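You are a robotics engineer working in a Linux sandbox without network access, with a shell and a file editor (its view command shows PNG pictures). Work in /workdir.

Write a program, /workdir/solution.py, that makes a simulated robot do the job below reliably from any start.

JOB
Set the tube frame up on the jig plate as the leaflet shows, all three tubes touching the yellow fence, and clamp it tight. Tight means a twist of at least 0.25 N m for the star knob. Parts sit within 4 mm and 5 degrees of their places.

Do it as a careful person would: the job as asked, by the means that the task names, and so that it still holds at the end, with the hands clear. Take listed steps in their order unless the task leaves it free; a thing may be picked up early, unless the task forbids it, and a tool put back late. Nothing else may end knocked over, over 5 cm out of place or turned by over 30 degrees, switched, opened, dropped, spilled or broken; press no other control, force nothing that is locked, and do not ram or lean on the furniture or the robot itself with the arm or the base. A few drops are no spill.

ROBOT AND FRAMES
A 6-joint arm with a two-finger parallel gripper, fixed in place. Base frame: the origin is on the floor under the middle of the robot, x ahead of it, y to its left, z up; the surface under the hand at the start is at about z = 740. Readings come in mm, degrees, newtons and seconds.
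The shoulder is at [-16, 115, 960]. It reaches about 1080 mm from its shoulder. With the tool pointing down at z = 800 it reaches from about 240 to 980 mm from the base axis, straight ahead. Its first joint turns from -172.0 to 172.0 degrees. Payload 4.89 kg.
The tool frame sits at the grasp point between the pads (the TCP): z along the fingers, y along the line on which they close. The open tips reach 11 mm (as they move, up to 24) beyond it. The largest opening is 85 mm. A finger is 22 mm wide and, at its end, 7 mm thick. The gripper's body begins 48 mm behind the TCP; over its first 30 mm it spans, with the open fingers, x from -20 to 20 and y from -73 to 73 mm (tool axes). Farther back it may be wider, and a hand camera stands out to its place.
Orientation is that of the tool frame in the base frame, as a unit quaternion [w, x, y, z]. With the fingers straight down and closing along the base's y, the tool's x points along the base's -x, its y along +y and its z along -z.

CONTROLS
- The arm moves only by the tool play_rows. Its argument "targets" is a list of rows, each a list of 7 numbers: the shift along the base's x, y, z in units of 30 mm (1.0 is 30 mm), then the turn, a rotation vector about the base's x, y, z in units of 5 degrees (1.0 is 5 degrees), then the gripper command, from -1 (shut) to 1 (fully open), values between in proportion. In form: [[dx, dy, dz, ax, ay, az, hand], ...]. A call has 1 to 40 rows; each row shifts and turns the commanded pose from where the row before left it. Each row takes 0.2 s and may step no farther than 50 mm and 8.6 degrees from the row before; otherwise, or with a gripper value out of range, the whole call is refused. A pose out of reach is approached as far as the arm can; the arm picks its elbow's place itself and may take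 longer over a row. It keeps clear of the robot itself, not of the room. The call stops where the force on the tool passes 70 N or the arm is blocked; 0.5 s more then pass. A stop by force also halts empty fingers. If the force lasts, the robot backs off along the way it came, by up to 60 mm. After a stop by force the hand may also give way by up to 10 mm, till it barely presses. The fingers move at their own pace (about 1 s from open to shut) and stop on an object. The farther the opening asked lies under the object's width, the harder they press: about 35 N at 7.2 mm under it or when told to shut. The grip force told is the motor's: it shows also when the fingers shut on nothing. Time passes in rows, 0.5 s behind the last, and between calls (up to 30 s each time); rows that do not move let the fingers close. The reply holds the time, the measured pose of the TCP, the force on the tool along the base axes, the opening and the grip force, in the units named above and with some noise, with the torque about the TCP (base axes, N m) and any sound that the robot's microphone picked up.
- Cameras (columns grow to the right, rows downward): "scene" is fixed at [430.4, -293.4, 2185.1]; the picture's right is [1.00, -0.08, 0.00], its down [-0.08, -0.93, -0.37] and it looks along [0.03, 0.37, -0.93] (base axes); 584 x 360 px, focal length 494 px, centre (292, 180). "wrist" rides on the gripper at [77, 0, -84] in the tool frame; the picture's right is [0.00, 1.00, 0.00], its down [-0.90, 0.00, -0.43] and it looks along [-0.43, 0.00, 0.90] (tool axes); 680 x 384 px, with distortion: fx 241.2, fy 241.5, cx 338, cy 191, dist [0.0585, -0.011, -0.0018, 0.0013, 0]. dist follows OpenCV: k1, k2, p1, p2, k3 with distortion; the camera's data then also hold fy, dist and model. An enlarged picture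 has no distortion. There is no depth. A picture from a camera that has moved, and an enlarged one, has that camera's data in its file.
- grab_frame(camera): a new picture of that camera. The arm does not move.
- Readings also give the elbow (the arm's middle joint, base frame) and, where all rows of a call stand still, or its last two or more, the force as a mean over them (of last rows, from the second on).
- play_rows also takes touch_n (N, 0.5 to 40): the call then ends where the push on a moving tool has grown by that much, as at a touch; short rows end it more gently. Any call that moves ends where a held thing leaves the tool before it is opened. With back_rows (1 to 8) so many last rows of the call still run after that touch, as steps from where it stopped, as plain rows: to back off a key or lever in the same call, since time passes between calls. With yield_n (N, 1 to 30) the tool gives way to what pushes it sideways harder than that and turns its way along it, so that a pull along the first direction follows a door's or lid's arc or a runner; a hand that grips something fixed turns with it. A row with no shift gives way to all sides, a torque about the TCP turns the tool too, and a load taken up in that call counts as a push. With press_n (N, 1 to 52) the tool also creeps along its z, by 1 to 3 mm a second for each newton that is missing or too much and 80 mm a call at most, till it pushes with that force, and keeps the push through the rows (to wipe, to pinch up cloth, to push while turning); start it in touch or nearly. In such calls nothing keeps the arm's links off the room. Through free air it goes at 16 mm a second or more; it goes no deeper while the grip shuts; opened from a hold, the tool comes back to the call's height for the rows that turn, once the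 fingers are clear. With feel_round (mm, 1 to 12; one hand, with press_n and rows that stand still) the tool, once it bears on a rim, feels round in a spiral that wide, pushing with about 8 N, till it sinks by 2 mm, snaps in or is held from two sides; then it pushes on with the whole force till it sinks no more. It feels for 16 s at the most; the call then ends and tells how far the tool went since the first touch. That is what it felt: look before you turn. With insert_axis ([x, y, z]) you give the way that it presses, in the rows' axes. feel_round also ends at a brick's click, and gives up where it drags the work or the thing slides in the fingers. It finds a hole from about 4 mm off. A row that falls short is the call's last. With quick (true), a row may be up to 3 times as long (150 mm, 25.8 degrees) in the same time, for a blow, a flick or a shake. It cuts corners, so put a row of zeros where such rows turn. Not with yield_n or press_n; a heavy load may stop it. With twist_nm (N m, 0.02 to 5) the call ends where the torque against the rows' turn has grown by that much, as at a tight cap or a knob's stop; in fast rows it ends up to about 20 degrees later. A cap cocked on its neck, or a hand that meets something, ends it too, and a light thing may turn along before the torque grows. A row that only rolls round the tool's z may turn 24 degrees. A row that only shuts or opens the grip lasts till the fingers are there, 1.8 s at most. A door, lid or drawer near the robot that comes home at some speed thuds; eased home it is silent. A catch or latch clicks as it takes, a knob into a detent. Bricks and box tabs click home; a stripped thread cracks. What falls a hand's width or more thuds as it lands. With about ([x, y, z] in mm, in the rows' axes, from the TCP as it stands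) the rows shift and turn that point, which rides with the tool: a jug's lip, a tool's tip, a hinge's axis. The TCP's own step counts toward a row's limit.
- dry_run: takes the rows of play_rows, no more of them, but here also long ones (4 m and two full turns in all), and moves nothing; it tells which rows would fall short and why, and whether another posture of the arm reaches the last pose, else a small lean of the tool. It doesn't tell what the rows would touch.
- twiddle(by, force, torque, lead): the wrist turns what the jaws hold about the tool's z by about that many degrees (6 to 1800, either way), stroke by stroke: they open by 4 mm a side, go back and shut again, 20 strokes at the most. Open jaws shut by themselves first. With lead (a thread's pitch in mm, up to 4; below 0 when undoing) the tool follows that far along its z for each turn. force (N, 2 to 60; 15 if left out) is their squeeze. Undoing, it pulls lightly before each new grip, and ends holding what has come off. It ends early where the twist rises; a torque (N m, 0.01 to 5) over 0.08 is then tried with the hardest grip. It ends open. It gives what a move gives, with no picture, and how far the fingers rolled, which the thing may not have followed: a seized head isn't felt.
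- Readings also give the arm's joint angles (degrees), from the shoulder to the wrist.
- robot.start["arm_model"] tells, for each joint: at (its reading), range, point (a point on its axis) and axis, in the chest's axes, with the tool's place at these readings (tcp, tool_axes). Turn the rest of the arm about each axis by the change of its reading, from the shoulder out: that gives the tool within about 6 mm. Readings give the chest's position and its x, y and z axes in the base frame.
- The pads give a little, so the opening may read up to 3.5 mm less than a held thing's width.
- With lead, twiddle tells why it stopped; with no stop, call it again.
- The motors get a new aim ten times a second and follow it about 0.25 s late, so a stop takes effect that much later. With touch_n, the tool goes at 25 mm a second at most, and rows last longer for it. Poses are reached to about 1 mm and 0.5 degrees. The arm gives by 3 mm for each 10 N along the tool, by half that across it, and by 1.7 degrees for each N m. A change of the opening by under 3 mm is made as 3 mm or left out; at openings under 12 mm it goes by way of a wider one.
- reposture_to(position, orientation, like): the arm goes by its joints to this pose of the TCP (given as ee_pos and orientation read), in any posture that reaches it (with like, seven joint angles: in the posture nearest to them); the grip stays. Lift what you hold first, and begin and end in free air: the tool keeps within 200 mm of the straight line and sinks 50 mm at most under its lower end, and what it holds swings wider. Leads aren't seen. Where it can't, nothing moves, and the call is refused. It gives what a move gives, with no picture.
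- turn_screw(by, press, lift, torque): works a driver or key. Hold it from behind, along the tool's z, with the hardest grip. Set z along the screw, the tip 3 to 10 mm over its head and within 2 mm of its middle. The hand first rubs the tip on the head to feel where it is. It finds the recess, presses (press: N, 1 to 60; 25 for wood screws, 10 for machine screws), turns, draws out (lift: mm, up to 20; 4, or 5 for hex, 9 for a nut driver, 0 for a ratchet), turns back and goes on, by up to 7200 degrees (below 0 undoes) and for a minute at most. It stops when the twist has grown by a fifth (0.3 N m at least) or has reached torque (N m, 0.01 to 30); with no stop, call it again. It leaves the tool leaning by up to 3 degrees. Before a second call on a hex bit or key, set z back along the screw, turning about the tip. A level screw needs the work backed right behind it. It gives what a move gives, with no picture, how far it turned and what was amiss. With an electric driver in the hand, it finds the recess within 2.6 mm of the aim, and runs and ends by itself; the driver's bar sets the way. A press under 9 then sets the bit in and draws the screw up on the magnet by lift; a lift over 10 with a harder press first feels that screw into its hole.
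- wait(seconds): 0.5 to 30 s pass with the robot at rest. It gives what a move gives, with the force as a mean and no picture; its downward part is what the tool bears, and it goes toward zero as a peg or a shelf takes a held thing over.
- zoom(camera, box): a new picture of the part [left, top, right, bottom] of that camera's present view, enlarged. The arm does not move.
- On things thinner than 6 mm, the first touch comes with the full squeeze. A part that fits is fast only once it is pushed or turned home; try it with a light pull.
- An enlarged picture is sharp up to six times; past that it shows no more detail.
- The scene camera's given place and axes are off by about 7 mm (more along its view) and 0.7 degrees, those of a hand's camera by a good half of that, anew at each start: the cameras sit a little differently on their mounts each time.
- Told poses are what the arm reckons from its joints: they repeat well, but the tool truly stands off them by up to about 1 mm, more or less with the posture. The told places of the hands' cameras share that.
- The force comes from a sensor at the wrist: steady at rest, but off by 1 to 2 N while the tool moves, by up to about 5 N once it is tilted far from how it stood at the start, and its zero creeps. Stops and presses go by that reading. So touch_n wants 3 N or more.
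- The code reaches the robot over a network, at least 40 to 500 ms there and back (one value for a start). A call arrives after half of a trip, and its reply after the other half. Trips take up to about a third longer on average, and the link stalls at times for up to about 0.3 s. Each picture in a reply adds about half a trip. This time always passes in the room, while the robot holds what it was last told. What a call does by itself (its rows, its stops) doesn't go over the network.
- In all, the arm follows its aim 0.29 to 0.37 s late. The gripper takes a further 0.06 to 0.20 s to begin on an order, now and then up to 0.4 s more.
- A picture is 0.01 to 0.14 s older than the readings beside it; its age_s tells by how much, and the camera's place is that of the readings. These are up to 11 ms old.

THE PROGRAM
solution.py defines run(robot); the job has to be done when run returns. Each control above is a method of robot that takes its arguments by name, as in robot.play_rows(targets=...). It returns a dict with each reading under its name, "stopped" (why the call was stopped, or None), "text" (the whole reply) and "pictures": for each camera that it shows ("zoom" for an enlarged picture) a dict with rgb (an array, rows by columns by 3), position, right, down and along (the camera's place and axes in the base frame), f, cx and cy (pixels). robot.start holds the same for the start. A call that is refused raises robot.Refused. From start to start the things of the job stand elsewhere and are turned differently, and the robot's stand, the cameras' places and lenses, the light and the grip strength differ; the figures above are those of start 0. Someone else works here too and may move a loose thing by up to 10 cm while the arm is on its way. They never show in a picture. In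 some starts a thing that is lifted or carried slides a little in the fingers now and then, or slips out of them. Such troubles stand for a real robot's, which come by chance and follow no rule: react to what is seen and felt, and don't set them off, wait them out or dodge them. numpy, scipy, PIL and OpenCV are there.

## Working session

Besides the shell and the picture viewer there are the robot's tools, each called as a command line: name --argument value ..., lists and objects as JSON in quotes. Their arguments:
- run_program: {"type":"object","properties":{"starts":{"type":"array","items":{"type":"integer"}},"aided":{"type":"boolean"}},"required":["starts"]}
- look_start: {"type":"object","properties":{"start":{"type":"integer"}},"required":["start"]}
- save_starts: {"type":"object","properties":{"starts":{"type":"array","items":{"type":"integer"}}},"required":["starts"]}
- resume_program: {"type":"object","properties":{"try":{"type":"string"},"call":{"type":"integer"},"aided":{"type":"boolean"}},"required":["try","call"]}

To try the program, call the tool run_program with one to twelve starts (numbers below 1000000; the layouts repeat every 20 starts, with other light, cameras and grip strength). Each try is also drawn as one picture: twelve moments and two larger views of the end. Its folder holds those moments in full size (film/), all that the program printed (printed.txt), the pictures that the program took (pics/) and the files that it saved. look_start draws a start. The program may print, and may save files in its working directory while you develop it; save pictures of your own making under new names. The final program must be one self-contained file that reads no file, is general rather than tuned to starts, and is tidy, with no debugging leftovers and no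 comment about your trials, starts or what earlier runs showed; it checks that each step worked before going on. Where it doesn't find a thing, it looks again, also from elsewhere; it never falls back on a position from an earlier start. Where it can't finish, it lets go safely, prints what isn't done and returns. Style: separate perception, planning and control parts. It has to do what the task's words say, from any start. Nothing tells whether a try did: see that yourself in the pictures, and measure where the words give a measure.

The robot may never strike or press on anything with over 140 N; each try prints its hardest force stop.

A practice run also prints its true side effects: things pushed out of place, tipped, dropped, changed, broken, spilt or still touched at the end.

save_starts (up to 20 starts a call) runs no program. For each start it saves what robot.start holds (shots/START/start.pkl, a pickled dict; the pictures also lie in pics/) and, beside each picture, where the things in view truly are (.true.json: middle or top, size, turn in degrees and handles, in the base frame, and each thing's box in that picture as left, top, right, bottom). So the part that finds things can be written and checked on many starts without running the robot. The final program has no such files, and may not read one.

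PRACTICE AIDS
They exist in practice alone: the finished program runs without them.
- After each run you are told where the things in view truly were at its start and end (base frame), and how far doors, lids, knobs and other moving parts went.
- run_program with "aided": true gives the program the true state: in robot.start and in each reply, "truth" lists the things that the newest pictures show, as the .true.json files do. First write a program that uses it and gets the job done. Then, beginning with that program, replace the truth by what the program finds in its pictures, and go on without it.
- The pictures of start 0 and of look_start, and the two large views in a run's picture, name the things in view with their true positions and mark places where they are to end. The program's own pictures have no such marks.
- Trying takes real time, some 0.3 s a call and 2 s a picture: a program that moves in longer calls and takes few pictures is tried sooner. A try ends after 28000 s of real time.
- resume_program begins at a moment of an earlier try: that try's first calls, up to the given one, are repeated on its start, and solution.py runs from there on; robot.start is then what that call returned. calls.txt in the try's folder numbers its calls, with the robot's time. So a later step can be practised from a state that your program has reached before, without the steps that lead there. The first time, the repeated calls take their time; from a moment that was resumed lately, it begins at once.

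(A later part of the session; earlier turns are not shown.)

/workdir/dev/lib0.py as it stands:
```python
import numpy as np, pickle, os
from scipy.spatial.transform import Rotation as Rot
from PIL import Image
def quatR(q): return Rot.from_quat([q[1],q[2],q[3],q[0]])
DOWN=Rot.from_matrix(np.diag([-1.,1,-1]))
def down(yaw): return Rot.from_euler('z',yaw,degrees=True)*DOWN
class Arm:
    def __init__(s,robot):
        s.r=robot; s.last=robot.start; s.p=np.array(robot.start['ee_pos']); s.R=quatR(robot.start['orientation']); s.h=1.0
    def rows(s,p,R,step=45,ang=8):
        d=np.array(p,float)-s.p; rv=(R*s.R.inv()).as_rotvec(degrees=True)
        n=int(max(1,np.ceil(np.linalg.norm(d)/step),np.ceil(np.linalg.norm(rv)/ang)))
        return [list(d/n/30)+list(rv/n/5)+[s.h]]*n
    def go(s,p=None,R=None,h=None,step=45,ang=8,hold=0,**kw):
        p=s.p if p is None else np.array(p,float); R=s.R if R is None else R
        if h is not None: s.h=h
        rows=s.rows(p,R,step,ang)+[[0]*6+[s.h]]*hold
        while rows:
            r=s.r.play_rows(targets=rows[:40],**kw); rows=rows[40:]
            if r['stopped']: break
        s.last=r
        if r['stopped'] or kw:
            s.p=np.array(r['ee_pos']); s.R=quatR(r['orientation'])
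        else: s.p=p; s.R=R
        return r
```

```bash
cd /workdir; ls runs/004_start0/ runs/004_start0/pics; cat runs/004_start0/calls.txt; python3 -c "
from PIL import Image
import glob
fs=sorted(glob.glob('runs/004_start0/pics/*.png'))
W=Image.new('RGB',(680*2,384*5))
for i,f in enumerate(fs[-10:]):
    im=Image.open(f); print(f,im.size); W.paste(im,(680*(i%2),384*(i//2)))
W.save('v.png')
"
```

```text
runs/004_start0/:
calls.txt
film
film.png
pics
printed.txt
solution.py

runs/004_start0/pics:
000_scene.json
000_scene.png
000_wrist.json
000_wrist.png
001_zoom.json
001_zoom.png
003_wrist.json
003_wrist.png
004_zoom.json
004_zoom.png
005_zoom.json
005_zoom.png
006_zoom.json
006_zoom.png
007_zoom.json
007_zoom.png
008_zoom.json
008_zoom.png
010_wrist.json
010_wrist.png
011_zoom.json
011_zoom.png
1 0.1 s zoom
2 2.2 s play_rows
3 2.3 s grab_frame
4 2.4 s zoom
5 2.5 s zoom
6 2.6 s zoom
7 2.8 s zoom
8 2.9 s zoom
9 4.8 s play_rows
10 4.9 s grab_frame
11 5.0 s zoom
runs/004_start0/pics/000_wrist.png (680, 384)
runs/004_start0/pics/001_zoom.png (584, 360)
runs/004_start0/pics/003_wrist.png (680, 384)
runs/004_start0/pics/004_zoom.png (680, 385)
runs/004_start0/pics/005_zoom.png (680, 385)
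runs/004_start0/pics/006_zoom.png (680, 385)
runs/004_start0/pics/007_zoom.png (680, 385)
runs/004_start0/pics/008_zoom.png (680, 385)
runs/004_start0/pics/010_wrist.png (680, 384)
runs/004_start0/pics/011_zoom.png (680, 385)
```

View /workdir/v.png

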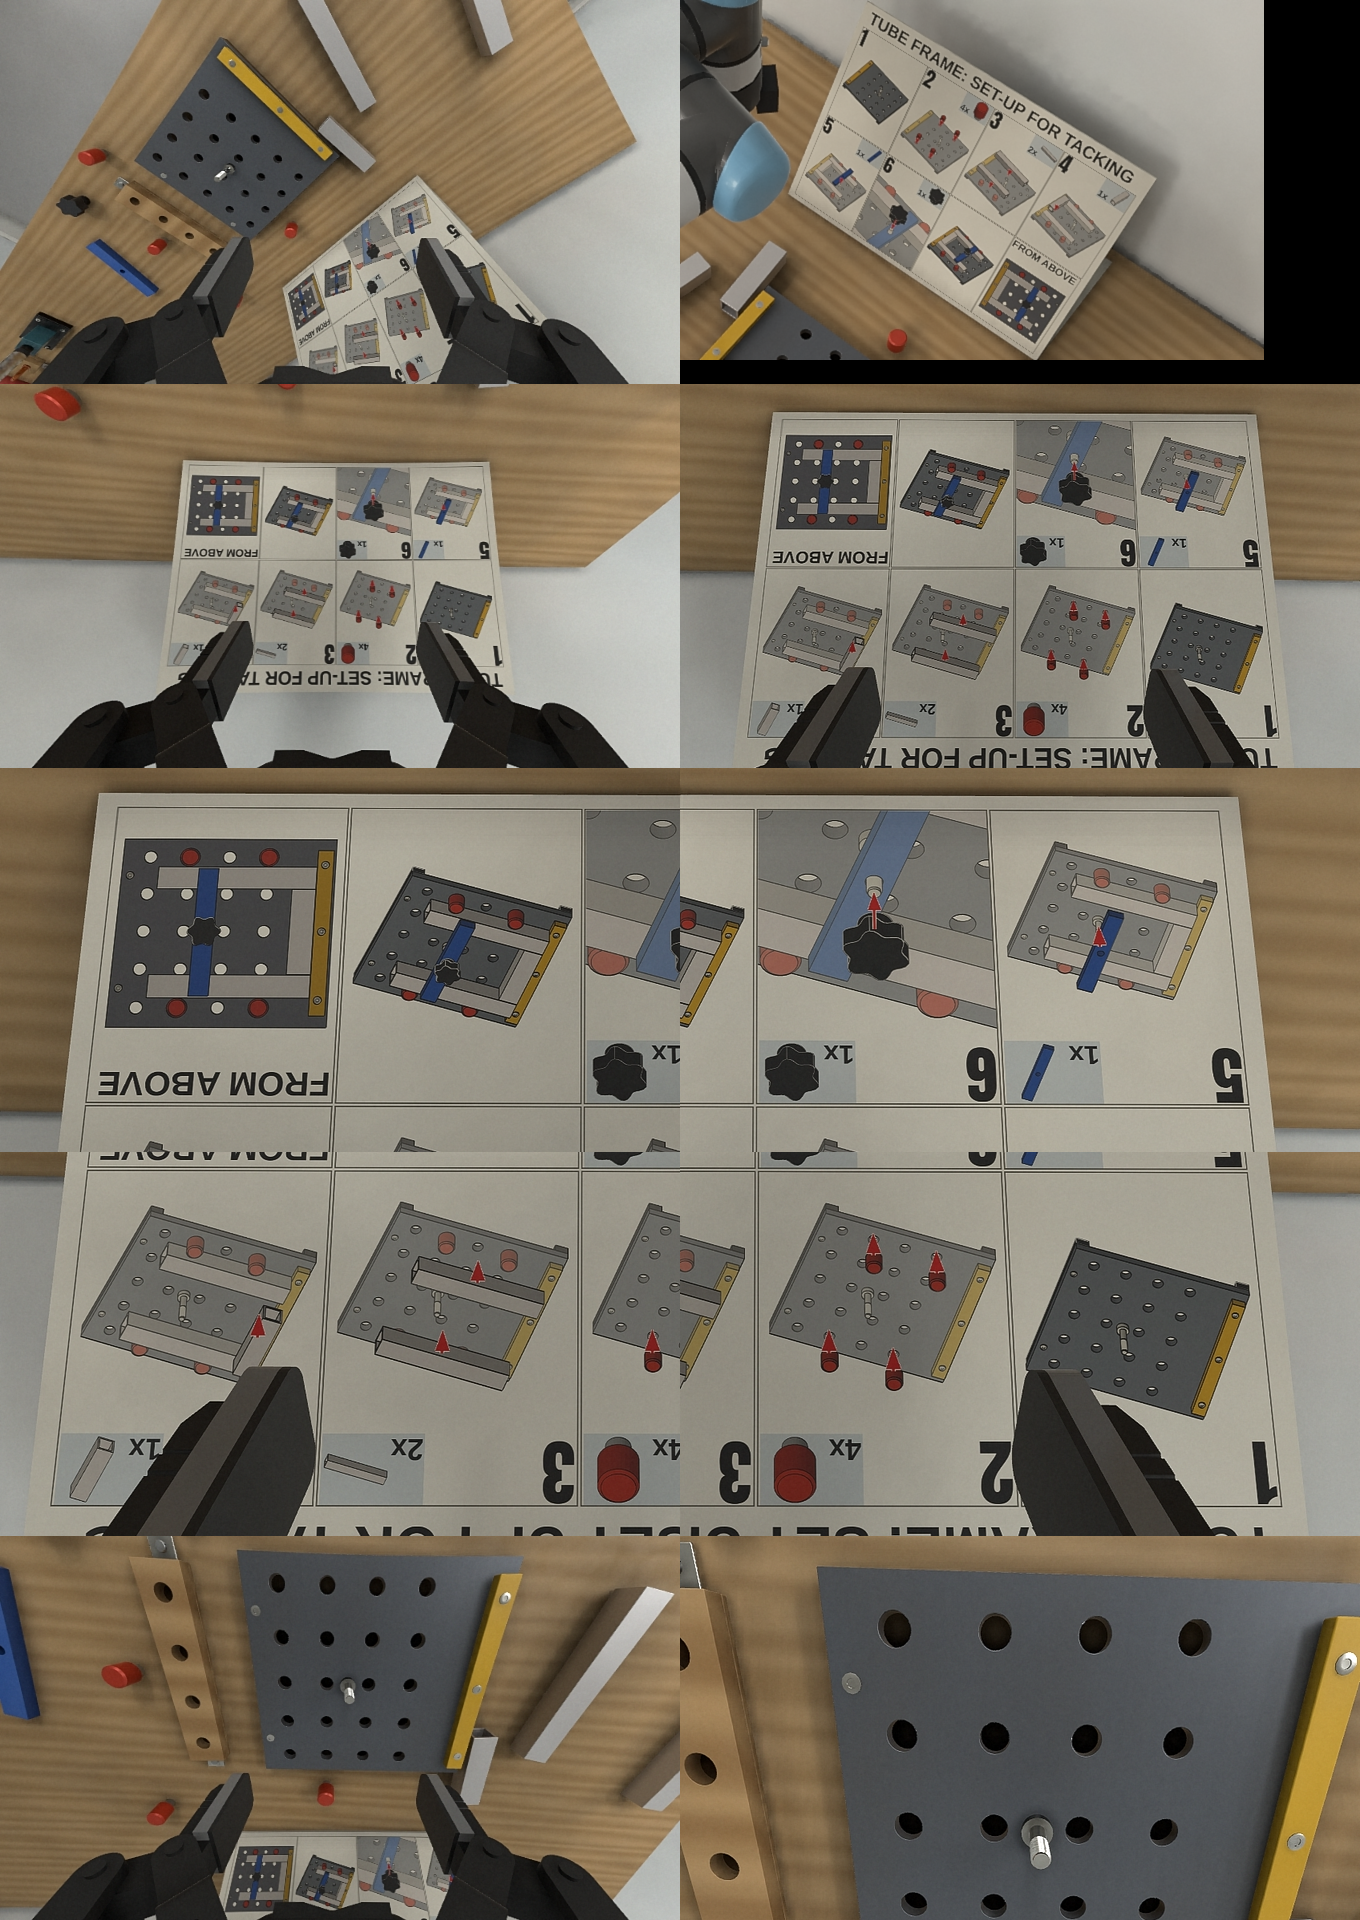

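```bash
cd /workdir; cat > dev/common.py <<'EOF'
import numpy as np, cv2, json, pickle, glob
from PIL import Image
from scipy.spatial.transform import Rotation as Rot
def load(f):
    d=json.load(open(f[:-4]+'.json')); d['rgb']=np.array(Image.open(f).convert('RGB')); return d
def sheet(ims,cols,name='v.png',scale=1):
    ims=[np.dstack([i]*3) if i.ndim==2 else i for i in ims]
    h=max(i.shape[0] for i in ims); w=max(i.shape[1] for i in ims)
    rows=(len(ims)+cols-1)//cols
    W=np.zeros((h*rows,w*cols,3),np.uint8)
    for k,i in enumerate(ims):
        W[h*(k//cols):h*(k//cols)+i.shape[0],w*(k%cols):w*(k%cols)+i.shape[1]]=np.clip(i,0,255)
    if scale!=1: W=cv2.resize(W,None,fx=scale,fy=scale,interpolation=cv2.INTER_AREA)
    Image.fromarray(W).save(name)
def truth(s):
    th={}
    for c in ('scene','wrist'):
        for t in json.load(open(f'/workdir/shots/{s}/pics/000_{c}.true.json'))['things']:
            th[(t['name'],tuple(t['centre']))]=t
    return list(th.values())
EOF
cat > dev/t1.py <<'EOF'
from common import *
def proj(p,P):
    R=np.array([p['right'],p['down'],p['along']]); q=(P-np.array(p['position']))@R.T
    return q[...,0]/q[...,2]*p['f']+p['cx'], q[...,1]/q[...,2]*p['f']+p['cy']
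ims=[]
for s in range(20):
    p=pickle.load(open(f'/workdir/shots/{s}/start.pkl','rb'))['pictures']['scene']
    hsv=cv2.cvtColor(p['rgb'].astype(np.float32)/255,cv2.COLOR_RGB2HSV)
    m=((hsv[...,0]>36)&(hsv[...,0]<56)&(hsv[...,1]>0.62)&(hsv[...,2]>0.3)).astype(np.uint8)
    n,lab,st,c=cv2.connectedComponentsWithStats(m)
    k=np.argsort(-st[1:,4])[:3]+1
    print(s,st[k,4],np.median(hsv[lab==k[0]],0).round(2), end=' ')
    wood=(hsv[...,0]>20)&(hsv[...,0]<45)&(hsv[...,1]>0.3)
    print('wood',np.percentile(hsv[wood],[50,97],axis=0).round(2).tolist())
EOF
cd dev; python3 t1.py
```

```text
0 [356  23] [41.5   0.69  0.69] wood [[33.44, 0.45, 0.51], [34.88, 0.49, 0.61]]
1 [100  90   9] [42.86  0.72  0.7 ] wood [[34.69, 0.43, 0.56], [37.38, 0.48, 0.69]]
2 [194   8   1] [42.86  0.71  0.72] wood [[32.63, 0.4, 0.55], [34.74, 0.45, 0.73]]
3 [83 79  9] [39.37  0.72  0.66] wood [[30.86, 0.48, 0.54], [33.53, 0.54, 0.66]]
4 [230 211  34] [42.68  0.73  0.81] wood [[34.55, 0.43, 0.6], [37.02, 0.48, 0.75]]
5 [112  92  23] [43.15  0.69  0.82] wood [[31.34, 0.4, 0.62], [33.0, 0.45, 0.76]]
6 [134 114  17] [43.62  0.75  0.76] wood [[32.54, 0.45, 0.58], [34.62, 0.51, 0.72]]
7 [261 243  44] [40.    0.73  0.85] wood [[29.66, 0.49, 0.63], [31.17, 0.54, 0.82]]
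8 [386  30  27] [41.47  0.74  0.73] wood [[31.38, 0.41, 0.55], [33.44, 0.46, 0.72]]
9 [30 14  1] [45.64  0.68  0.81] wood [[33.82, 0.35, 0.6], [36.0, 0.4, 0.78]]
10 [135 121  23] [42.91  0.73  0.84] wood [[31.87, 0.39, 0.64], [34.58, 0.44, 0.79]]
11 [155 140  31] [45.41  0.69  0.6 ] wood [[37.36, 0.38, 0.49], [40.8, 0.44, 0.58]]
12 [109 104  20] [46.57  0.68  0.77] wood [[36.67, 0.35, 0.6], [40.0, 0.4, 0.71]]
13 [2] [37.08  0.65  0.37] wood [[34.52, 0.44, 0.6], [36.75, 0.48, 0.76]]
14 [188 175  25] [43.92  0.73  0.8 ] wood [[34.17, 0.43, 0.6], [36.92, 0.48, 0.75]]
15 [401   1] [43.22  0.71  0.75] wood [[34.29, 0.44, 0.61], [37.4, 0.5, 0.75]]
16 [264   2] [40.   0.7  0.8] wood [[31.54, 0.46, 0.63], [33.43, 0.51, 0.74]]
17 [207 162  19] [45.97  0.7   0.73] wood [[36.67, 0.35, 0.65], [40.0, 0.39, 0.8]]
18 [118 117  15] [44.44  0.7   0.73] wood [[34.43, 0.36, 0.57], [37.2, 0.42, 0.7]]
19 [131 109   3] [44.28  0.7   0.79] wood [[34.93, 0.39, 0.64], [37.89, 0.44, 0.77]]
```

```bash
cd /workdir; cat dev/lib0.py - > solution.py <<'EOF'
def run(robot):
    a=Arm(robot)
    c=np.array([560,230,770.])
    def view(target,yaw,dist,tilt=0,boxes=([113,0,567,256],),row=-12):
        R=down(yaw); R=Rot.from_rotvec(np.radians(tilt)*R.apply([0,1,0]))*R
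        ang=np.radians(25.6+row)
        d=R.apply([-np.sin(ang),0,np.cos(ang)])
        p=np.array(target)-d*dist-R.apply([77,0,-84])
        r=a.go(p,R,hold=2); print(r['ee_pos'],r['orientation'],r['joint angles'],r['stopped'])
        for b in boxes: robot.zoom(camera='wrist',box=b)
    for yaw,dist,tilt in ((46,330,0),(-44,330,0),(-44,240,0),(0,300,-15),(46,230,0),(90,300,15),(136,330,0),(136,230,0)):
        view(c,yaw,dist,tilt)
    Z=([255,100,425,196],)
    view([727,54,760],46,200,0,Z)
    view([727,54,760],46,200,35,Z)
    view([630,-73,760],46,200,0,Z)
    view([630,-73,760],46,200,35,Z)
    view([805,-52,750],28,200,0,([170,50,510,242],))
    view([805,-52,750],28,200,35,([170,50,510,242],))
    view([575,215,800],46,230,35,Z)
    view([490,300,770],46,230,35,([170,50,510,242],))
    view([490,300,770],136,230,25,([170,50,510,242],))
    view([660,130,770],46,230,35,([170,50,510,242],))
EOF
```

```text
(no output)
```

run_program --starts '[0]'

```text
start 0: the program ran to its end; ended at 46 s after 36 calls; force stops 0; side effects: none; picture: runs/005_start0/film.png
truly, at the start (base frame, mm): stop pin middle [685.0, 338.0, 759.0], turned 86.0 degrees; stop pin middle [890.0, 190.0, 759.0], turned -139.0 degrees; stop pin middle [531.0, 5.0, 759.0], turned 137.0 degrees; stop pin middle [727.0, 54.0, 759.0], turned -31.0 degrees; long square tube middle [278.0, 616.0, 755.0], turned 35.0 degrees; long square tube middle [356.0, 430.0, 755.0], turned 33.0 degrees; short square tube middle [504.0, 452.0, 755.0], turned 48.0 degrees; clamp bar middle [805.0, -52.0, 747.0], turned 118.0 degrees; star knob middle [630.0, -73.0, 755.0], turned -168.0 degrees; leaflet middle [785.0, 515.0, 873.0], turned -44.0 degrees
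truly, at the end (base frame, mm): stop pin middle [685.0, 338.0, 759.0], turned 86.0 degrees; stop pin middle [890.0, 190.0, 759.0], turned -139.0 degrees; stop pin middle [531.0, 5.0, 759.0], turned 137.0 degrees; stop pin middle [727.0, 54.0, 759.0], turned -31.0 degrees; long square tube middle [278.0, 616.0, 755.0], turned 35.0 degrees; long square tube middle [356.0, 430.0, 755.0], turned 33.0 degrees; short square tube middle [504.0, 452.0, 755.0], turned 48.0 degrees; clamp bar middle [805.0, -52.0, 747.0], turned 118.0 degrees; star knob middle [630.0, -73.0, 755.0], turned -168.0 degrees; leaflet middle [785.0, 515.0, 873.0], turned -44.0 degrees
[559.6, 229.3, 1007.0] [0.0, -0.391, 0.92, 0.003] [10.4, 8.6, 0.0, 100.9, 109.5, 89.7, -35.7] None
[559.7, 230.3, 1007.0] [0.0, 0.376, 0.927, -0.001] [10.7, 8.7, 0.0, 100.8, 109.4, 90.0, 54.8] None
[574.8, 216.2, 920.0] [0.0, 0.376, 0.927, -0.001] [8.9, 15.1, 0.0, 107.0, 122.0, 90.1, 53.0] None
[512.4, 230.6, 972.2] [0.132, -0.003, 0.991, -0.001] [13.4, 0.1, 0.0, 121.4, 136.3, 93.5, 12.7] None
[576.2, 247.0, 910.0] [0.0, -0.389, 0.921, 0.002] [12.0, 17.5, 0.0, 105.5, 122.9, 89.8, -33.9] None
[560.0, 290.5, 969.5] [0.091, 0.702, -0.701, 0.091] [22.5, 18.5, 0.0, 93.9, 106.7, 103.6, -66.9] None
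[560.5, 230.5, 1007.5] [-0.001, 0.927, -0.375, 0.002] [10.6, 8.7, 0.0, 100.8, 109.7, 89.9, -125.3] None
[544.0, 246.2, 910.0] [0.0, 0.927, -0.375, 0.0] [12.6, 13.9, 0.0, 110.3, 124.2, 89.9, -123.3] None
[747.5, 76.0, 870.0] [0.001, -0.392, 0.92, 0.002] [-5.0, 34.4, 0.0, 86.0, 120.4, 89.7, -51.1] None
[788.3, 117.5, 833.5] [-0.276, -0.373, 0.878, -0.116] [5.7, 61.1, 0.0, 41.7, 74.6, 111.6, -34.9] None
[650.5, -51.3, 870.8] [0.001, -0.39, 0.921, 0.0] [-18.0, 23.0, 0.0, 104.5, 127.7, 89.9, -63.9] None
[690.9, -9.0, 833.8] [-0.276, -0.374, 0.877, -0.118] [-3.4, 43.0, 0.0, 77.1, 95.8, 115.8, -43.9] None
[831.1, -37.8, 860.9] [0.0, -0.24, 0.971, -0.001] [-12.8, 45.1, 0.0, 68.5, 113.7, 90.1, -40.6] None
[869.9, -16.6, 831.2] [-0.228, -0.234, 0.943, -0.057] [-6.3, 78.5, 0.0, 5.6, 61.0, 104.9, -31.2] None
[631.2, 280.7, 909.4] [-0.217, -0.38, 0.894, -0.095] [18.8, 39.0, 0.0, 69.6, 83.9, 102.4, -24.6] None
[546.4, 365.4, 879.7] [-0.217, -0.38, 0.894, -0.095] [27.7, 37.4, 0.0, 76.6, 87.8, 98.6, -16.4] None
[420.6, 349.7, 895.1] [0.056, 0.917, -0.37, 0.141] [37.0, 12.1, 0.0, 118.4, 133.4, 107.1, -99.5] None
[716.8, 194.4, 879.5] [-0.218, -0.38, 0.894, -0.092] [10.7, 46.3, 0.0, 61.6, 84.9, 105.4, -32.2] None
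```

```bash
cd /workdir; cat runs/005_start0/printed.txt; cd dev; python3 -c "
from common import *
fs=sorted(glob.glob('../runs/005_start0/pics/*zoom.png'))
sheet([load(f)['rgb'] for f in fs[:8]],2,'../v.png',0.75)
sheet([load(f)['rgb'] for f in fs[8:]],2,'../v2.png')
print(open(fs[0][:-4]+'.json').read())
"
```

```text
[559.6, 229.3, 1007.0] [0.0, -0.391, 0.92, 0.003] [10.4, 8.6, 0.0, 100.9, 109.5, 89.7, -35.7] None
[559.7, 230.3, 1007.0] [0.0, 0.376, 0.927, -0.001] [10.7, 8.7, 0.0, 100.8, 109.4, 90.0, 54.8] None
[574.8, 216.2, 920.0] [0.0, 0.376, 0.927, -0.001] [8.9, 15.1, 0.0, 107.0, 122.0, 90.1, 53.0] None
[512.4, 230.6, 972.2] [0.132, -0.003, 0.991, -0.001] [13.4, 0.1, 0.0, 121.4, 136.3, 93.5, 12.7] None
[576.2, 247.0, 910.0] [0.0, -0.389, 0.921, 0.002] [12.0, 17.5, 0.0, 105.5, 122.9, 89.8, -33.9] None
[560.0, 290.5, 969.5] [0.091, 0.702, -0.701, 0.091] [22.5, 18.5, 0.0, 93.9, 106.7, 103.6, -66.9] None
[560.5, 230.5, 1007.5] [-0.001, 0.927, -0.375, 0.002] [10.6, 8.7, 0.0, 100.8, 109.7, 89.9, -125.3] None
[544.0, 246.2, 910.0] [0.0, 0.927, -0.375, 0.0] [12.6, 13.9, 0.0, 110.3, 124.2, 89.9, -123.3] None
[747.5, 76.0, 870.0] [0.001, -0.392, 0.92, 0.002] [-5.0, 34.4, 0.0, 86.0, 120.4, 89.7, -51.1] None
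[788.3, 117.5, 833.5] [-0.276, -0.373, 0.878, -0.116] [5.7, 61.1, 0.0, 41.7, 74.6, 111.6, -34.9] None
[650.5, -51.3, 870.8] [0.001, -0.39, 0.921, 0.0] [-18.0, 23.0, 0.0, 104.5, 127.7, 89.9, -63.9] None
[690.9, -9.0, 833.8] [-0.276, -0.374, 0.877, -0.118] [-3.4, 43.0, 0.0, 77.1, 95.8, 115.8, -43.9] None
[831.1, -37.8, 860.9] [0.0, -0.24, 0.971, -0.001] [-12.8, 45.1, 0.0, 68.5, 113.7, 90.1, -40.6] None
[869.9, -16.6, 831.2] [-0.228, -0.234, 0.943, -0.057] [-6.3, 78.5, 0.0, 5.6, 61.0, 104.9, -31.2] None
[631.2, 280.7, 909.4] [-0.217, -0.38, 0.894, -0.095] [18.8, 39.0, 0.0, 69.6, 83.9, 102.4, -24.6] None
[546.4, 365.4, 879.7] [-0.217, -0.38, 0.894, -0.095] [27.7, 37.4, 0.0, 76.6, 87.8, 98.6, -16.4] None
[420.6, 349.7, 895.1] [0.056, 0.917, -0.37, 0.141] [37.0, 12.1, 0.0, 118.4, 133.4, 107.1, -99.5] None
[716.8, 194.4, 879.5] [-0.218, -0.38, 0.894, -0.092] [10.7, 46.3, 0.0, 61.6, 84.9, 105.4, -32.2] None
{"position": [506.5, 173.9, 1091.4], "right": [-0.7197, 0.6942, 0.0042], "down": [0.627, 0.6473, 0.4334], "along": [0.2982, 0.3146, -0.9012], "f": 372.7, "cx": 338.2, "cy": 284.8, "age_s": 0.104}
```

View /workdir/v.png

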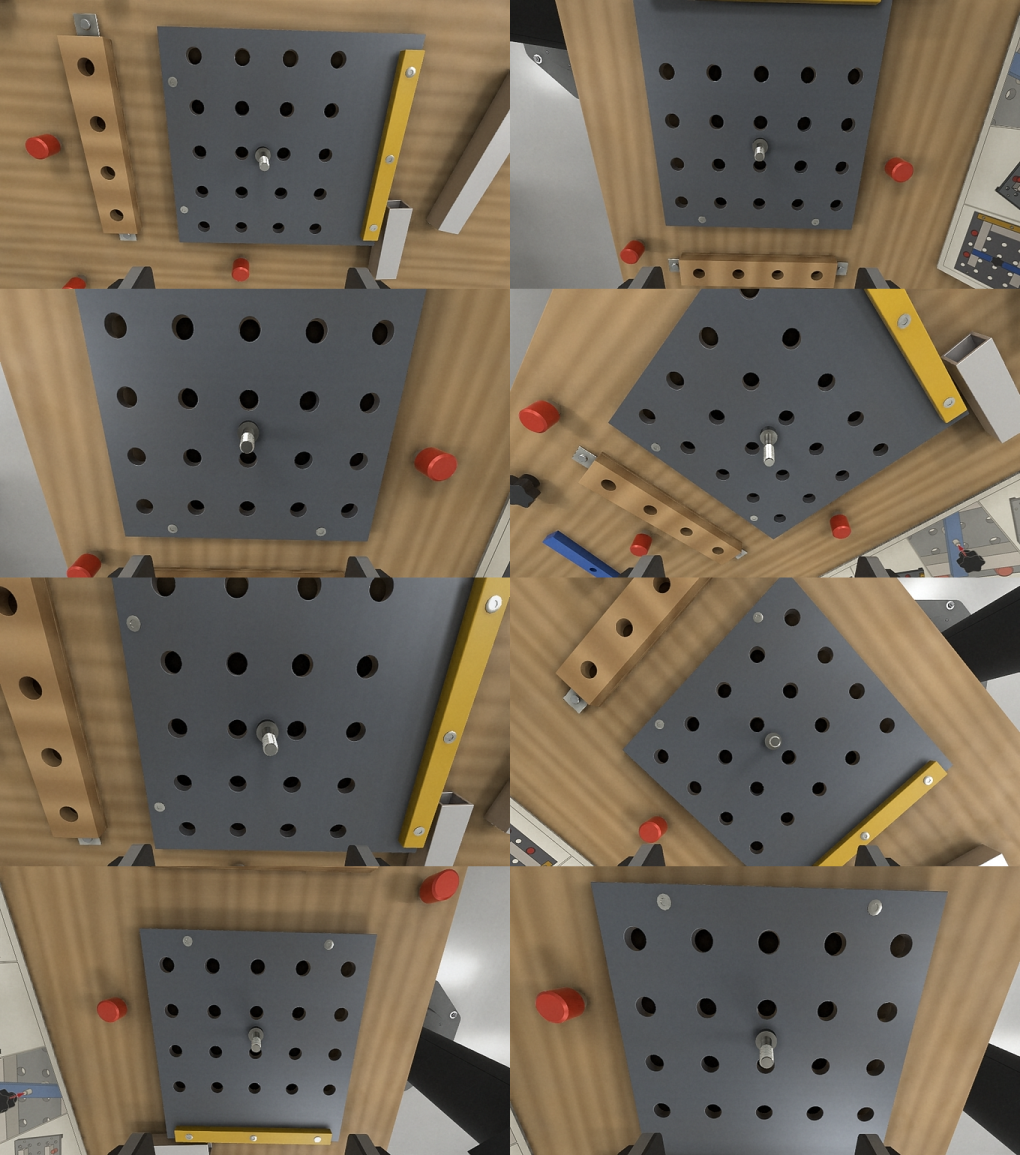

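View /workdir/v2.png

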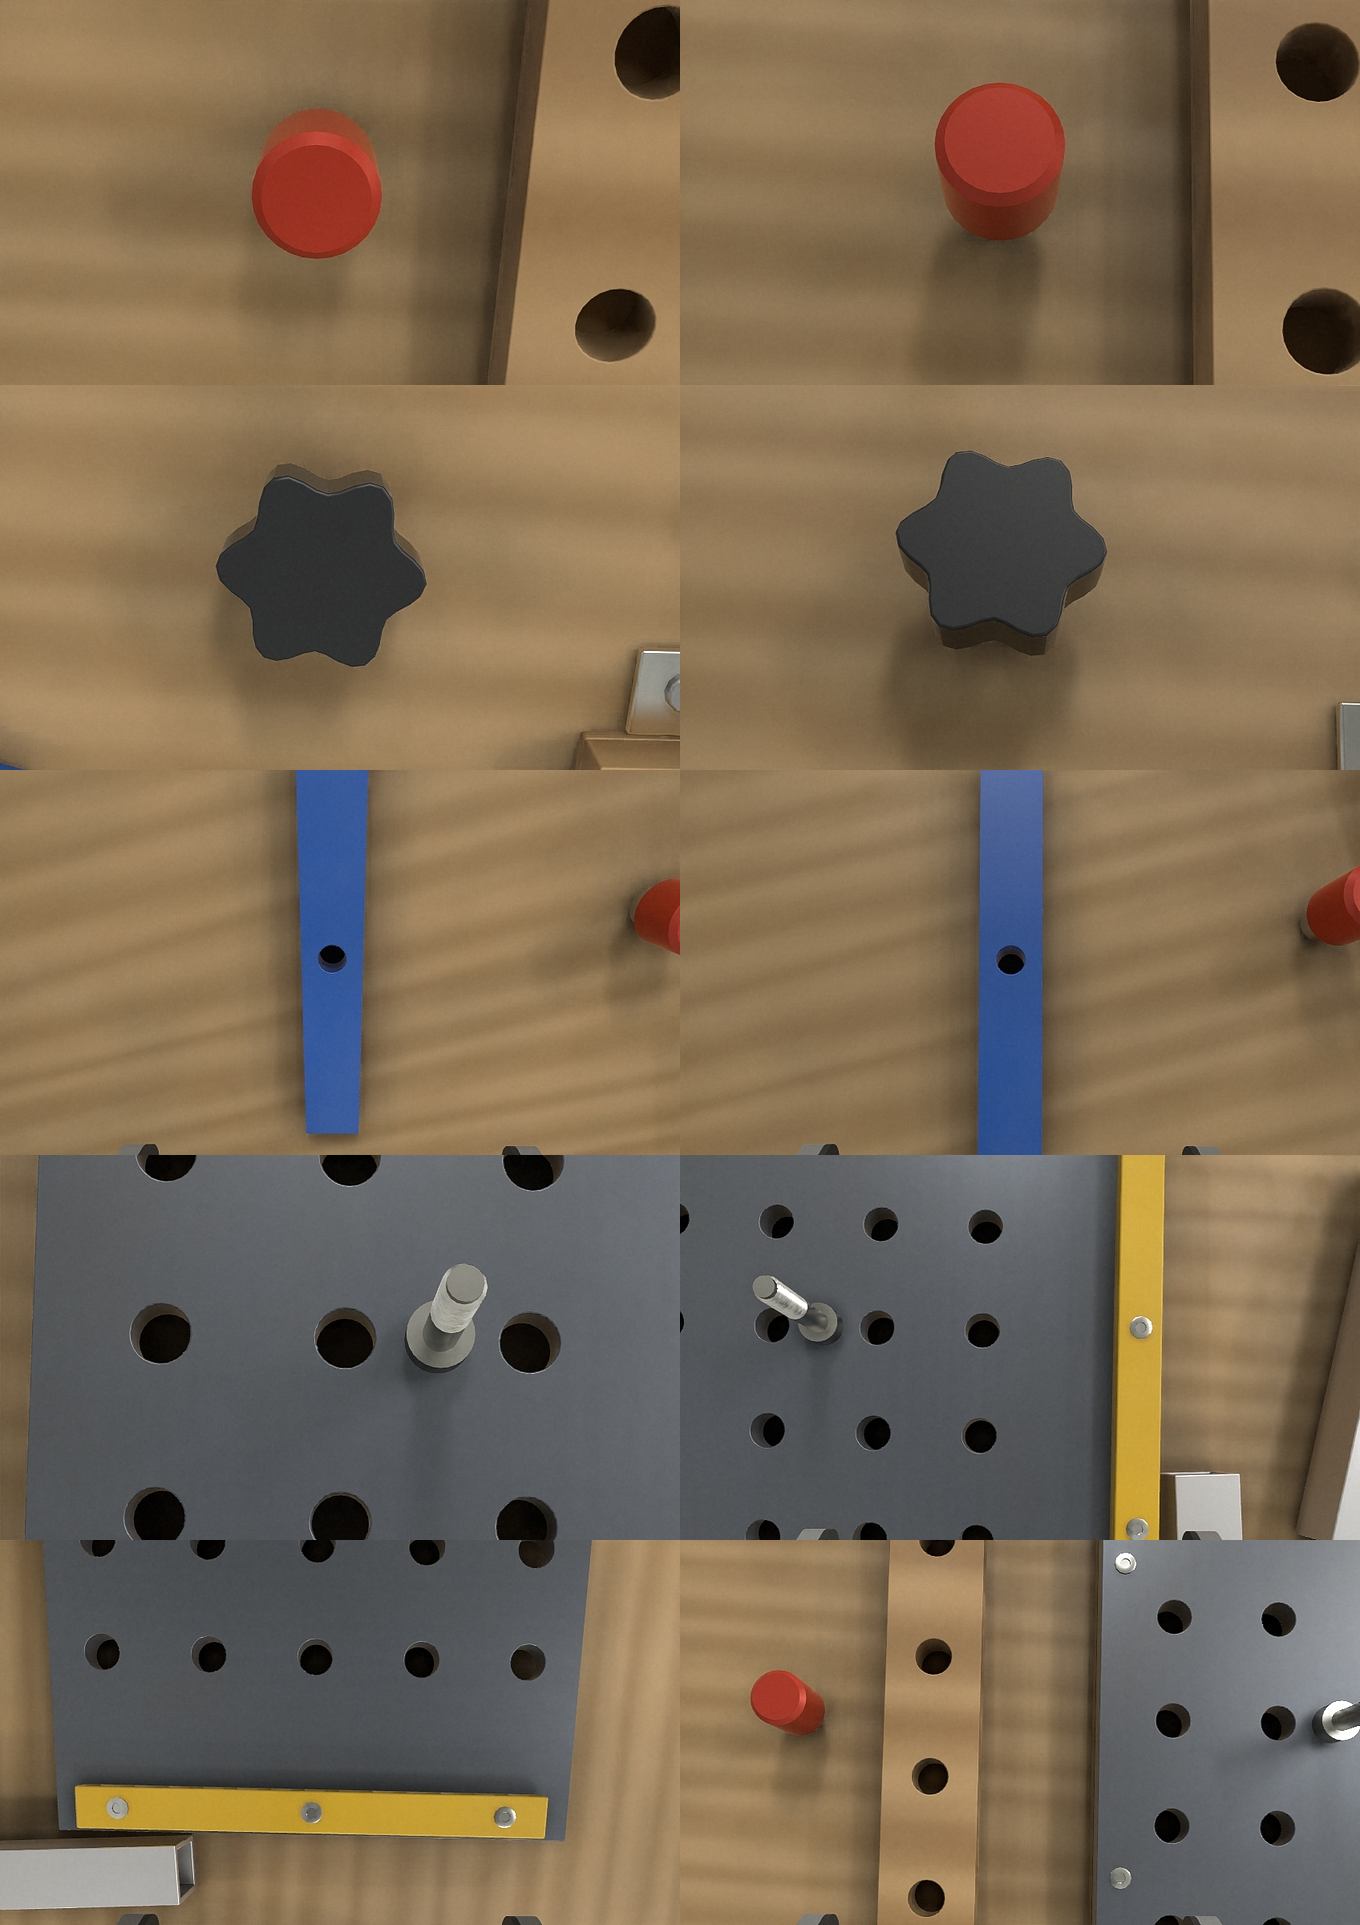

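```bash
cd /workdir/dev; cat > cal0.py <<'EOF'
from common import *
from scipy.optimize import least_squares
from scipy import ndimage as ndi
class V:
    def __init__(s,p):
        s.rgb=p['rgb'].astype(np.float32); s.p0=np.array(p['position'],float); R=np.array([p['right'],p['down'],p['along']],float)
        s.R0=Rot.from_matrix(R).as_matrix(); s.f0=p['f']; s.c=np.array([p['cx'],p['cy']]); s.set(np.zeros(7))
    def set(s,m):
        s.R=Rot.from_rotvec(m[3:6],degrees=True).as_matrix()@s.R0; s.p=s.p0+s.R0.T@m[:3]; s.f=s.f0*(1+m[6]/100)
    def proj(s,P):
        q=(P-s.p)@s.R.T; return q[...,:2]/q[...,2:]*s.f+s.c
    def plane(s,uv,z):
        d=np.concatenate([(uv-s.c)/s.f,np.ones(uv.shape[:-1]+(1,))],-1)@s.R
        return s.p+d*((z-s.p[2])/d[...,2:])
    def sample(s,uv):
        sh=uv.shape[:-1]; m=uv.reshape(-1,sh[-1],2).astype(np.float32)
        return cv2.remap(s.rgb,m[...,0],m[...,1],cv2.INTER_LINEAR,borderValue=(np.nan,)*3).reshape(sh+(3,))
G=np.array([[x,y] for x in (-75,-25,25,75) for y in (-100,-50,0,50,100)],float)
def world(pl,L):
    a=np.radians(pl[3]); c,s=np.cos(a),np.sin(a); L=np.asarray(L,float)
    z=L[...,2] if L.shape[-1]==3 else 0*L[...,0]
    return np.stack([pl[0]+c*L[...,0]-s*L[...,1],pl[1]+s*L[...,0]+c*L[...,1],pl[2]+z],-1)
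def holes(v,pl):
    g=v.rgb.mean(2); bg=cv2.medianBlur(g.astype(np.uint8),61)
    m=(g<0.6*bg).astype(np.uint8); m=cv2.morphologyEx(m,cv2.MORPH_OPEN,np.ones((3,3)))
    n,lab,st,c=cv2.connectedComponentsWithStats(m)
    P=v.plane(c[1:],pl[2]); W=world(pl,G); out=[]
    for i,w in enumerate(W):
        d=np.linalg.norm(P-w,axis=1); k=d.argmin()
        if d[k]>20: continue
        ctr=P[k]
        a=np.linspace(0,2*np.pi,48,endpoint=False); u=np.stack([np.cos(a),np.sin(a),0*a],1)
        for it,w_ in enumerate((4,2,1.5)):
            r=np.arange(8-w_,8+w_,0.1); pr=v.sample(v.proj(ctr+u[:,None]*r[None,:,None])).mean(2)
            if np.isnan(pr).any(): break
            gr=ndi.gaussian_filter1d(pr,2.5,axis=1,order=1,mode='nearest'); rr=r[gr.argmax(1)]
            A=np.c_[u[:,:2],np.ones(len(u))]; s=least_squares(lambda x:A@x-rr,[0,0,8],loss='soft_l1',f_scale=0.15)
            ctr=ctr+[s.x[0],s.x[1],0]
        else:
            if np.percentile(abs(s.fun),85)<0.5: out.append((i,v.proj(ctr),s.x[2]))
    return out
fs=sorted(glob.glob('../runs/005_start0/pics/*zoom.png'))
ALL=[V(load(f)) for f in fs]
vs=ALL[:8]+ALL[14:]
if __name__=='__main__':
  pl=np.array([572,218,760,-44.])
  print(vs[0].plane(np.array([352,205.]),760))
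  x=np.r_[np.zeros(7),pl,50]
  for it in range(2):
    obs=[holes(v,x[7:11]) for v in vs]; print([len(o) for o in obs], np.mean([h[2] for o in obs for h in o]))
    def res(x,ret=False):
        r=[]
        for v,o in zip(vs,obs):
            v.set(x[:7]); r.append((v.proj(world(x[7:11],G[[h[0] for h in o]]*x[11]/50))-np.array([h[1] for h in o])).ravel())
        return r if ret else np.concatenate(r)
    s=least_squares(res,x,loss='soft_l1',f_scale=.5); x=s.x
    print(x.round(2)); 
    for r in res(x,True): print(r.reshape(-1,2).mean(0).round(2),r.reshape(-1,2).std(0).round(2))
  np.save('x0.npy',x)
EOF
python3 cal0.py
```

```text
[552.27931285 241.15387331 760.        ]
[3, 0, 0, 0, 1, 8, 13, 14, 0, 2, 0, 0] 8.014374652280857Traceback (most recent call last):
  File "/workdir/dev/cal0.py", line 56, in <module>
    s=least_squares(res,x,loss='soft_l1',f_scale=.5); x=s.x
    return func(*args, **kwargs)
    vector_fun = VectorFunction(
        fun_wrapped,
    ...<6 lines>...
        workers=workers
    )
    self._update_fun()
    ~~~~~~~~~~~~~~~~^^
    self.f = self.fun_wrapped(xp_copy(self.x))
             ~~~~~~~~~~~~~~~~^^^^^^^^^^^^^^^^^
    return np.atleast_1d(self.fun(x))
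                         ~~~~~~~~^^^
    return self.f(x, *self.args, **self.kwargs)
           ~~~~~~^^^^^^^^^^^^^^^^^^^^^^^^^^^^^^
  File "/workdir/dev/cal0.py", line 54, in res
    v.set(x[:7]); r.append((v.proj(world(x[7:11],G[[h[0] for h in o]]*x[11]/50))-np.array([h[1] for h in o])).ravel())
                            ~~~~~~~~~~~~~~~~~~~~~~~~~~~~~~~~~~~~~~~~~~~~~~~~~~~~^~~~~~~~~~~~~~~~~~~~~~~~~~~~
ValueError: operands could not be broadcast together with shapes (0,2) (0,) 
```

```bash
cd /workdir/dev; sed -i 's/pl=np.array(\[572,218,760,-44.\])/pl=np.array([552,241,762,-44.])/; s/np.array(\[h\[1\] for h in o\]))/np.array([h[1] for h in o]).reshape(-1,2))/' cal0.py; python3 cal0.py
```

```text
[552.27931285 241.15387331 760.        ]
[16, 18, 17, 18, 15, 16, 20, 19, 3, 9, 5, 6] 7.950704405469256
[ 9.3000e-01 -2.4700e+00 -5.2700e+00 -3.0000e-02 -2.4000e-01  3.2000e-01
 -2.0000e-02  5.4876e+02  2.3742e+02  7.6376e+02 -4.5010e+01  5.0050e+01]
[-0.14 -0.01] [0.32 0.18]
[-0.06 -0.1 ] [0.27 0.28]
[-0.   -0.01] [0.16 0.58]
[ 0.18 -0.1 ] [0.21 0.46]
[0.16 0.37] [0.14 0.57]
[0.19 0.05] [0.06 0.11]
[0.04 0.27] [0.09 0.18]
[-0.04 -0.12] [0.16 0.13]
[-0.7  -0.32] [0.1  0.11]
[-0.17  0.18] [0.36 0.28]
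[ 0.28 -0.68] [0.2  1.06]
[-0.22 -0.02] [0.11 0.1 ]
[14, 18, 18, 18, 15, 16, 20, 18, 3, 9, 5, 6] 8.018008570454025
[ 9.3000e-01 -2.4600e+00 -5.3100e+00 -3.0000e-02 -2.4000e-01  3.2000e-01
 -2.0000e-02  5.4877e+02  2.3743e+02  7.6378e+02 -4.5010e+01  5.0050e+01]
[-0.06 -0.04] [0.06 0.11]
[-0.06 -0.09] [0.27 0.29]
[-0.01 -0.01] [0.16 0.56]
[ 0.19 -0.08] [0.22 0.51]
[0.16 0.39] [0.14 0.58]
[0.18 0.05] [0.06 0.12]
[0.03 0.27] [0.09 0.18]
[-0.03 -0.13] [0.15 0.12]
[-0.75 -0.3 ] [0.1  0.07]
[-0.18  0.18] [0.37 0.29]
[ 0.28 -0.68] [0.19 1.05]
[-0.22 -0.02] [0.11 0.08]
```

```bash
cd /workdir/dev; cat > m1.py <<'EOF'
from cal0 import *
x=np.load('x0.npy'); pl=x[7:11]
for v in ALL: v.set(x[:7])
def ortho(v,z,xr,yr,res):
    X,Y=np.meshgrid(np.arange(*xr,res),np.arange(*yr,res))
    return np.nan_to_num(v.sample(v.proj(world(pl,np.stack([X,Y,X*0+z],-1)))))
def sweep(vi,xr,yr,zs,res=.4,name=''):
    sc=[]
    for z in zs:
        ims=[ortho(ALL[i],z,xr,yr,res).mean(2) for i in vi]
        e=[cv2.GaussianBlur(np.hypot(cv2.Sobel(i,-1,1,0),cv2.Sobel(i,-1,0,1)),(0,0),.7) for i in ims]
        e=[(a-a.mean())/a.std() for a in e]
        sc.append(np.mean([(e[a]*e[b]).mean() for a in range(len(e)) for b in range(a)]))
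    print(name,zs[np.argmax(sc)],np.max(sc))
def prof(vi,a,b,name=''):
    a=np.array(a,float);b=np.array(b,float);n=int(np.linalg.norm(b-a)/.1); L=a+(b-a)*np.linspace(0,1,n)[:,None]
    for i in vi:
        c=ALL[i].sample(ALL[i].proj(world(pl,L))[None])[0]
        g=np.linalg.norm(ndi.gaussian_filter1d(c,3,axis=0,order=1),axis=1)
        k=[j for j in range(3,n-3) if g[j]==g[max(0,j-6):j+7].max() and g[j]>.5]
        print(name,i,[(L[j].round(1)[abs(b-a).argmax()].item(),round(float(g[j]),1)) for j in k])
if __name__=='__main__':
    sweep([0,4,5,15,16],(-175,-145),(-30,30),np.arange(5,30,.5),name='fence')
    sweep([0,1,17],(150,220),(-60,60),np.arange(-15,20,.5),name='rack')
    sweep([0,1,2,4,5,6,7,14,15],(-7,7),(-7,7),np.arange(40,90,.5),name='stud')
    sweep([0,1,2,4,5,6,7,14,15],(-12,12),(-12,12),np.arange(1,20,.5),name='collar')
    sheet([ortho(ALL[0],0,(-200,260),(-160,160),.5),ortho(ALL[6],0,(-200,260),(-160,160),.5)],1,'../v.png')
    prof([0,15,16,6],(-180,30,0),(-100,30,0),'fence z0')
    prof([0,17,6,7],(90,30,0),(140,30,0),'plate end')
    prof([0,1,2,6],(0,110,0),(0,140,0),'plate side')
    prof([0,1,2,6],(0,-110,0),(0,-140,0),'plate side')
EOF
python3 m1.py
```

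```text
fence 11.5 0.66769713
rack -2.5 0.68693775
stud 55.5 0.4630484
collar 8.0 0.16495888
fence z0 0 [(-176.3, 0.8), (-168.5, 0.8), (-165.0, 3.0), (-163.8, 7.9), (-145.1, 1.2), (-143.2, 10.7), (-137.5, 1.8), (-136.5, 1.3), (-131.9, 1.0)]
fence z0 15 [(-178.2, 0.6), (-172.5, 0.5), (-168.0, 0.8), (-163.9, 1.1), (-162.8, 0.6), (-160.3, 13.0), (-157.9, 0.6), (-152.2, 0.5), (-144.0, 0.5), (-143.0, 0.6), (-142.0, 0.7), (-139.6, 12.9), (-137.0, 5.4), (-134.8, 0.8), (-133.4, 0.9), (-131.9, 0.6), (-129.5, 1.0), (-128.3, 1.1), (-127.1, 1.0), (-124.3, 0.7), (-114.7, 0.8), (-113.8, 0.6), (-109.0, 0.7), (-107.7, 0.5)]
fence z0 16 [(-179.3, 0.6), (-176.2, 0.6), (-175.1, 0.6), (-168.5, 0.9), (-165.4, 0.8), (-162.9, 0.7), (-159.0, 21.3), (-143.8, 0.6), (-142.6, 0.7), (-138.3, 8.3), (-137.2, 10.6), (-134.2, 1.3), (-131.8, 0.6), (-128.2, 1.1), (-110.8, 0.5), (-108.8, 0.6)]
fence z0 6 [(-171.2, 0.5), (-167.1, 1.9), (-165.7, 5.5), (-145.6, 11.0), (-143.0, 1.1), (-137.7, 1.3), (-132.6, 1.0), (-130.6, 0.8), (-128.9, 0.9), (-111.5, 0.5)]
plate end 0 [(110.9, 1.7), (112.8, 0.8), (121.2, 0.7), (124.0, 0.6)]
plate end 17 [(91.9, 0.6), (96.3, 0.7), (109.7, 6.4), (111.5, 4.5), (113.2, 1.3), (114.3, 1.2), (116.0, 3.0), (119.2, 0.9), (121.8, 0.7), (127.7, 0.8), (132.6, 0.9), (134.3, 0.9)]
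plate end 6 [(110.0, 3.4), (111.3, 1.4), (113.0, 1.0), (119.2, 0.6), (121.8, 0.8), (129.1, 1.0), (130.3, 0.8), (131.6, 0.5), (135.1, 0.6)]
plate end 7 [(104.1, 0.8), (105.2, 0.5), (109.6, 2.9), (111.3, 1.2), (112.8, 1.0), (114.1, 0.6), (116.7, 0.8)]
plate side 0 [(125.3, 1.4), (129.0, 0.6), (130.4, 0.9), (134.0, 1.0)]
plate side 1 [(125.3, 3.0), (129.0, 0.6), (133.9, 0.6), (139.3, 0.9)]
plate side 2 [(111.8, 0.5), (125.2, 2.7), (129.7, 0.6), (131.5, 0.6), (134.7, 0.7), (136.5, 0.9), (139.0, 0.7)]
plate side 6 [(125.2, 2.1), (129.1, 0.6), (137.0, 0.7), (139.0, 1.1)]
plate side 0 [(-112.2, 0.5), (-122.6, 0.7), (-124.5, 3.9), (-127.2, 0.7), (-129.5, 0.7), (-130.8, 0.8), (-133.0, 1.0), (-134.5, 0.5)]
plate side 1 [(-124.8, 3.3), (-127.9, 0.8), (-129.9, 0.6)]
plate side 2 [(-112.3, 0.6), (-125.1, 4.8), (-131.5, 0.5)]
plate side 6 [(-124.3, 2.2), (-127.8, 0.8)]
```

```bash
cd /workdir/dev; cat > m2.py <<'EOF'
from m1 import *
def strong(vi,a,b,name,th=2.0):
    a=np.array(a,float);b=np.array(b,float);n=int(np.linalg.norm(b-a)/.1); L=a+(b-a)*np.linspace(0,1,n)[:,None]
    for i in vi:
        c=ALL[i].sample(ALL[i].proj(world(pl,L))[None])[0]
        g=np.linalg.norm(ndi.gaussian_filter1d(c,3,axis=0,order=1),axis=1)
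        k=[j for j in range(3,n-3) if g[j]==g[max(0,j-6):j+7].max() and g[j]>th]
        print(name,i,[(L[j].round(1)[abs(b-a).argmax()].item(),round(float(g[j]),1)) for j in k])
strong([0,4,5,15,16,6],(-180,30,12),(-100,30,12),'fence z12')
strong([0,5,16,6],(-147,-130,12),(-147,130,12),'fence len',4)
strong([0,1,17],(130,0,-2),(240,0,-2),'rack',1.3)
strong([0,1],(180,-160,-2),(180,160,-2),'rack',1.5)
strong([14,2,4,7,5],(-9,0,56),(9,0,56),'stud')
strong([14,2,4,7,5],(0,-9,56),(0,9,56),'stud')
ims=[ortho(ALL[i],56,(-20,20),(-20,20),.1) for i in (14,15,5,2,4,7)]
for im in ims: cv2.circle(im,(200,200),50,(0,255,0),1)
sheet(ims,3,'../v2.png')
EOF
python3 m2.py
```

```text
fence z12 0 [(-156.8, 6.7), (-137.3, 11.5)]
fence z12 4 [(-156.7, 12.2), (-137.2, 9.0), (-129.6, 2.0)]
fence z12 5 [(-164.8, 10.0), (-156.8, 6.7), (-137.2, 11.5)]
fence z12 15 [(-156.8, 13.8), (-137.2, 13.2), (-134.8, 5.5)]
fence z12 16 [(-157.1, 21.4), (-137.4, 9.0), (-136.3, 9.3)]
fence z12 6 [(-157.7, 2.1), (-156.3, 6.2), (-136.9, 11.3)]
fence len 0 [(-109.9, 12.2), (-95.2, 18.5), (-92.7, 10.6), (-87.7, 6.0), (-85.1, 5.2), (-4.9, 7.1), (86.4, 9.1), (110.1, 13.5), (111.4, 4.3), (118.1, 4.1)]
fence len 5 [(-109.6, 9.0), (-95.1, 13.8), (-92.9, 7.9), (-91.9, 7.5), (-86.0, 13.4), (-84.9, 8.5), (-4.8, 16.3), (-2.6, 9.5), (2.5, 4.8), (5.2, 4.4)]
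fence len 16 [(-119.0, 4.9), (-109.6, 16.9), (-95.2, 19.2), (-94.0, 14.5), (-91.9, 4.2), (-84.9, 11.1), (-4.6, 7.3), (2.9, 7.9), (5.3, 6.0), (86.0, 9.3), (92.6, 11.3), (93.3, 12.0), (95.8, 8.4), (110.0, 16.3), (118.4, 10.2)]
fence len 6 [(-95.3, 10.4), (-85.8, 9.5), (-4.6, 11.5), (-2.4, 11.6), (3.0, 5.0), (85.1, 11.8), (87.1, 6.0), (95.6, 4.6), (110.0, 8.6)]
rack 0 [(159.1, 2.2), (160.1, 2.1), (166.5, 3.9), (212.3, 4.7), (214.1, 1.8), (234.3, 2.1), (239.3, 1.8)]
rack 1 [(155.1, 2.5), (156.4, 1.8), (166.7, 6.1), (213.1, 2.5)]
rack 17 [(160.1, 1.4), (165.6, 4.6), (167.1, 5.0), (212.6, 10.0)]
rack 0 [(-133.9, 5.2), (-133.0, 5.9), (-129.0, 22.0), (-127.8, 13.6), (-126.2, 1.7), (-121.2, 8.4), (-119.9, 3.5), (-115.0, 16.4), (-30.7, 2.0), (85.8, 1.5), (114.9, 1.6), (116.3, 2.4), (117.3, 1.9), (125.6, 5.9)]
rack 1 [(-151.4, 8.2), (-141.5, 9.1), (-116.6, 4.2), (-114.4, 8.5), (-26.3, 1.6), (26.4, 1.6), (31.0, 1.6), (90.3, 2.0), (114.6, 5.1), (116.8, 3.3), (129.9, 5.7), (144.1, 2.0), (146.3, 8.2), (159.5, 6.3)]
stud 14 [(-4.7, 16.7), (4.2, 8.3), (5.3, 16.1)]
stud 2 [(-4.3, 31.3), (4.6, 17.3)]
stud 4 [(-4.5, 11.2), (4.3, 8.5), (5.3, 14.7)]
stud 7 [(-8.2, 13.0), (-4.3, 20.7), (3.9, 13.3), (4.7, 16.8)]
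stud 5 [(-4.8, 22.2), (-3.7, 22.5), (4.0, 13.0), (5.4, 11.1)]
stud 14 [(-4.1, 8.8), (4.7, 16.9), (6.5, 3.6)]
stud 2 [(-5.0, 16.2), (-4.0, 17.6), (3.9, 16.4), (4.9, 15.6)]
stud 4 [(-8.6, 8.5), (-4.7, 33.1), (4.1, 6.4)]
stud 7 [(-5.6, 7.3), (-4.6, 11.4), (5.0, 28.4), (6.5, 18.2)]
stud 5 [(-6.6, 2.7), (-4.9, 17.8), (-3.8, 18.2), (4.0, 9.7), (5.2, 10.7), (8.4, 5.6)]
```

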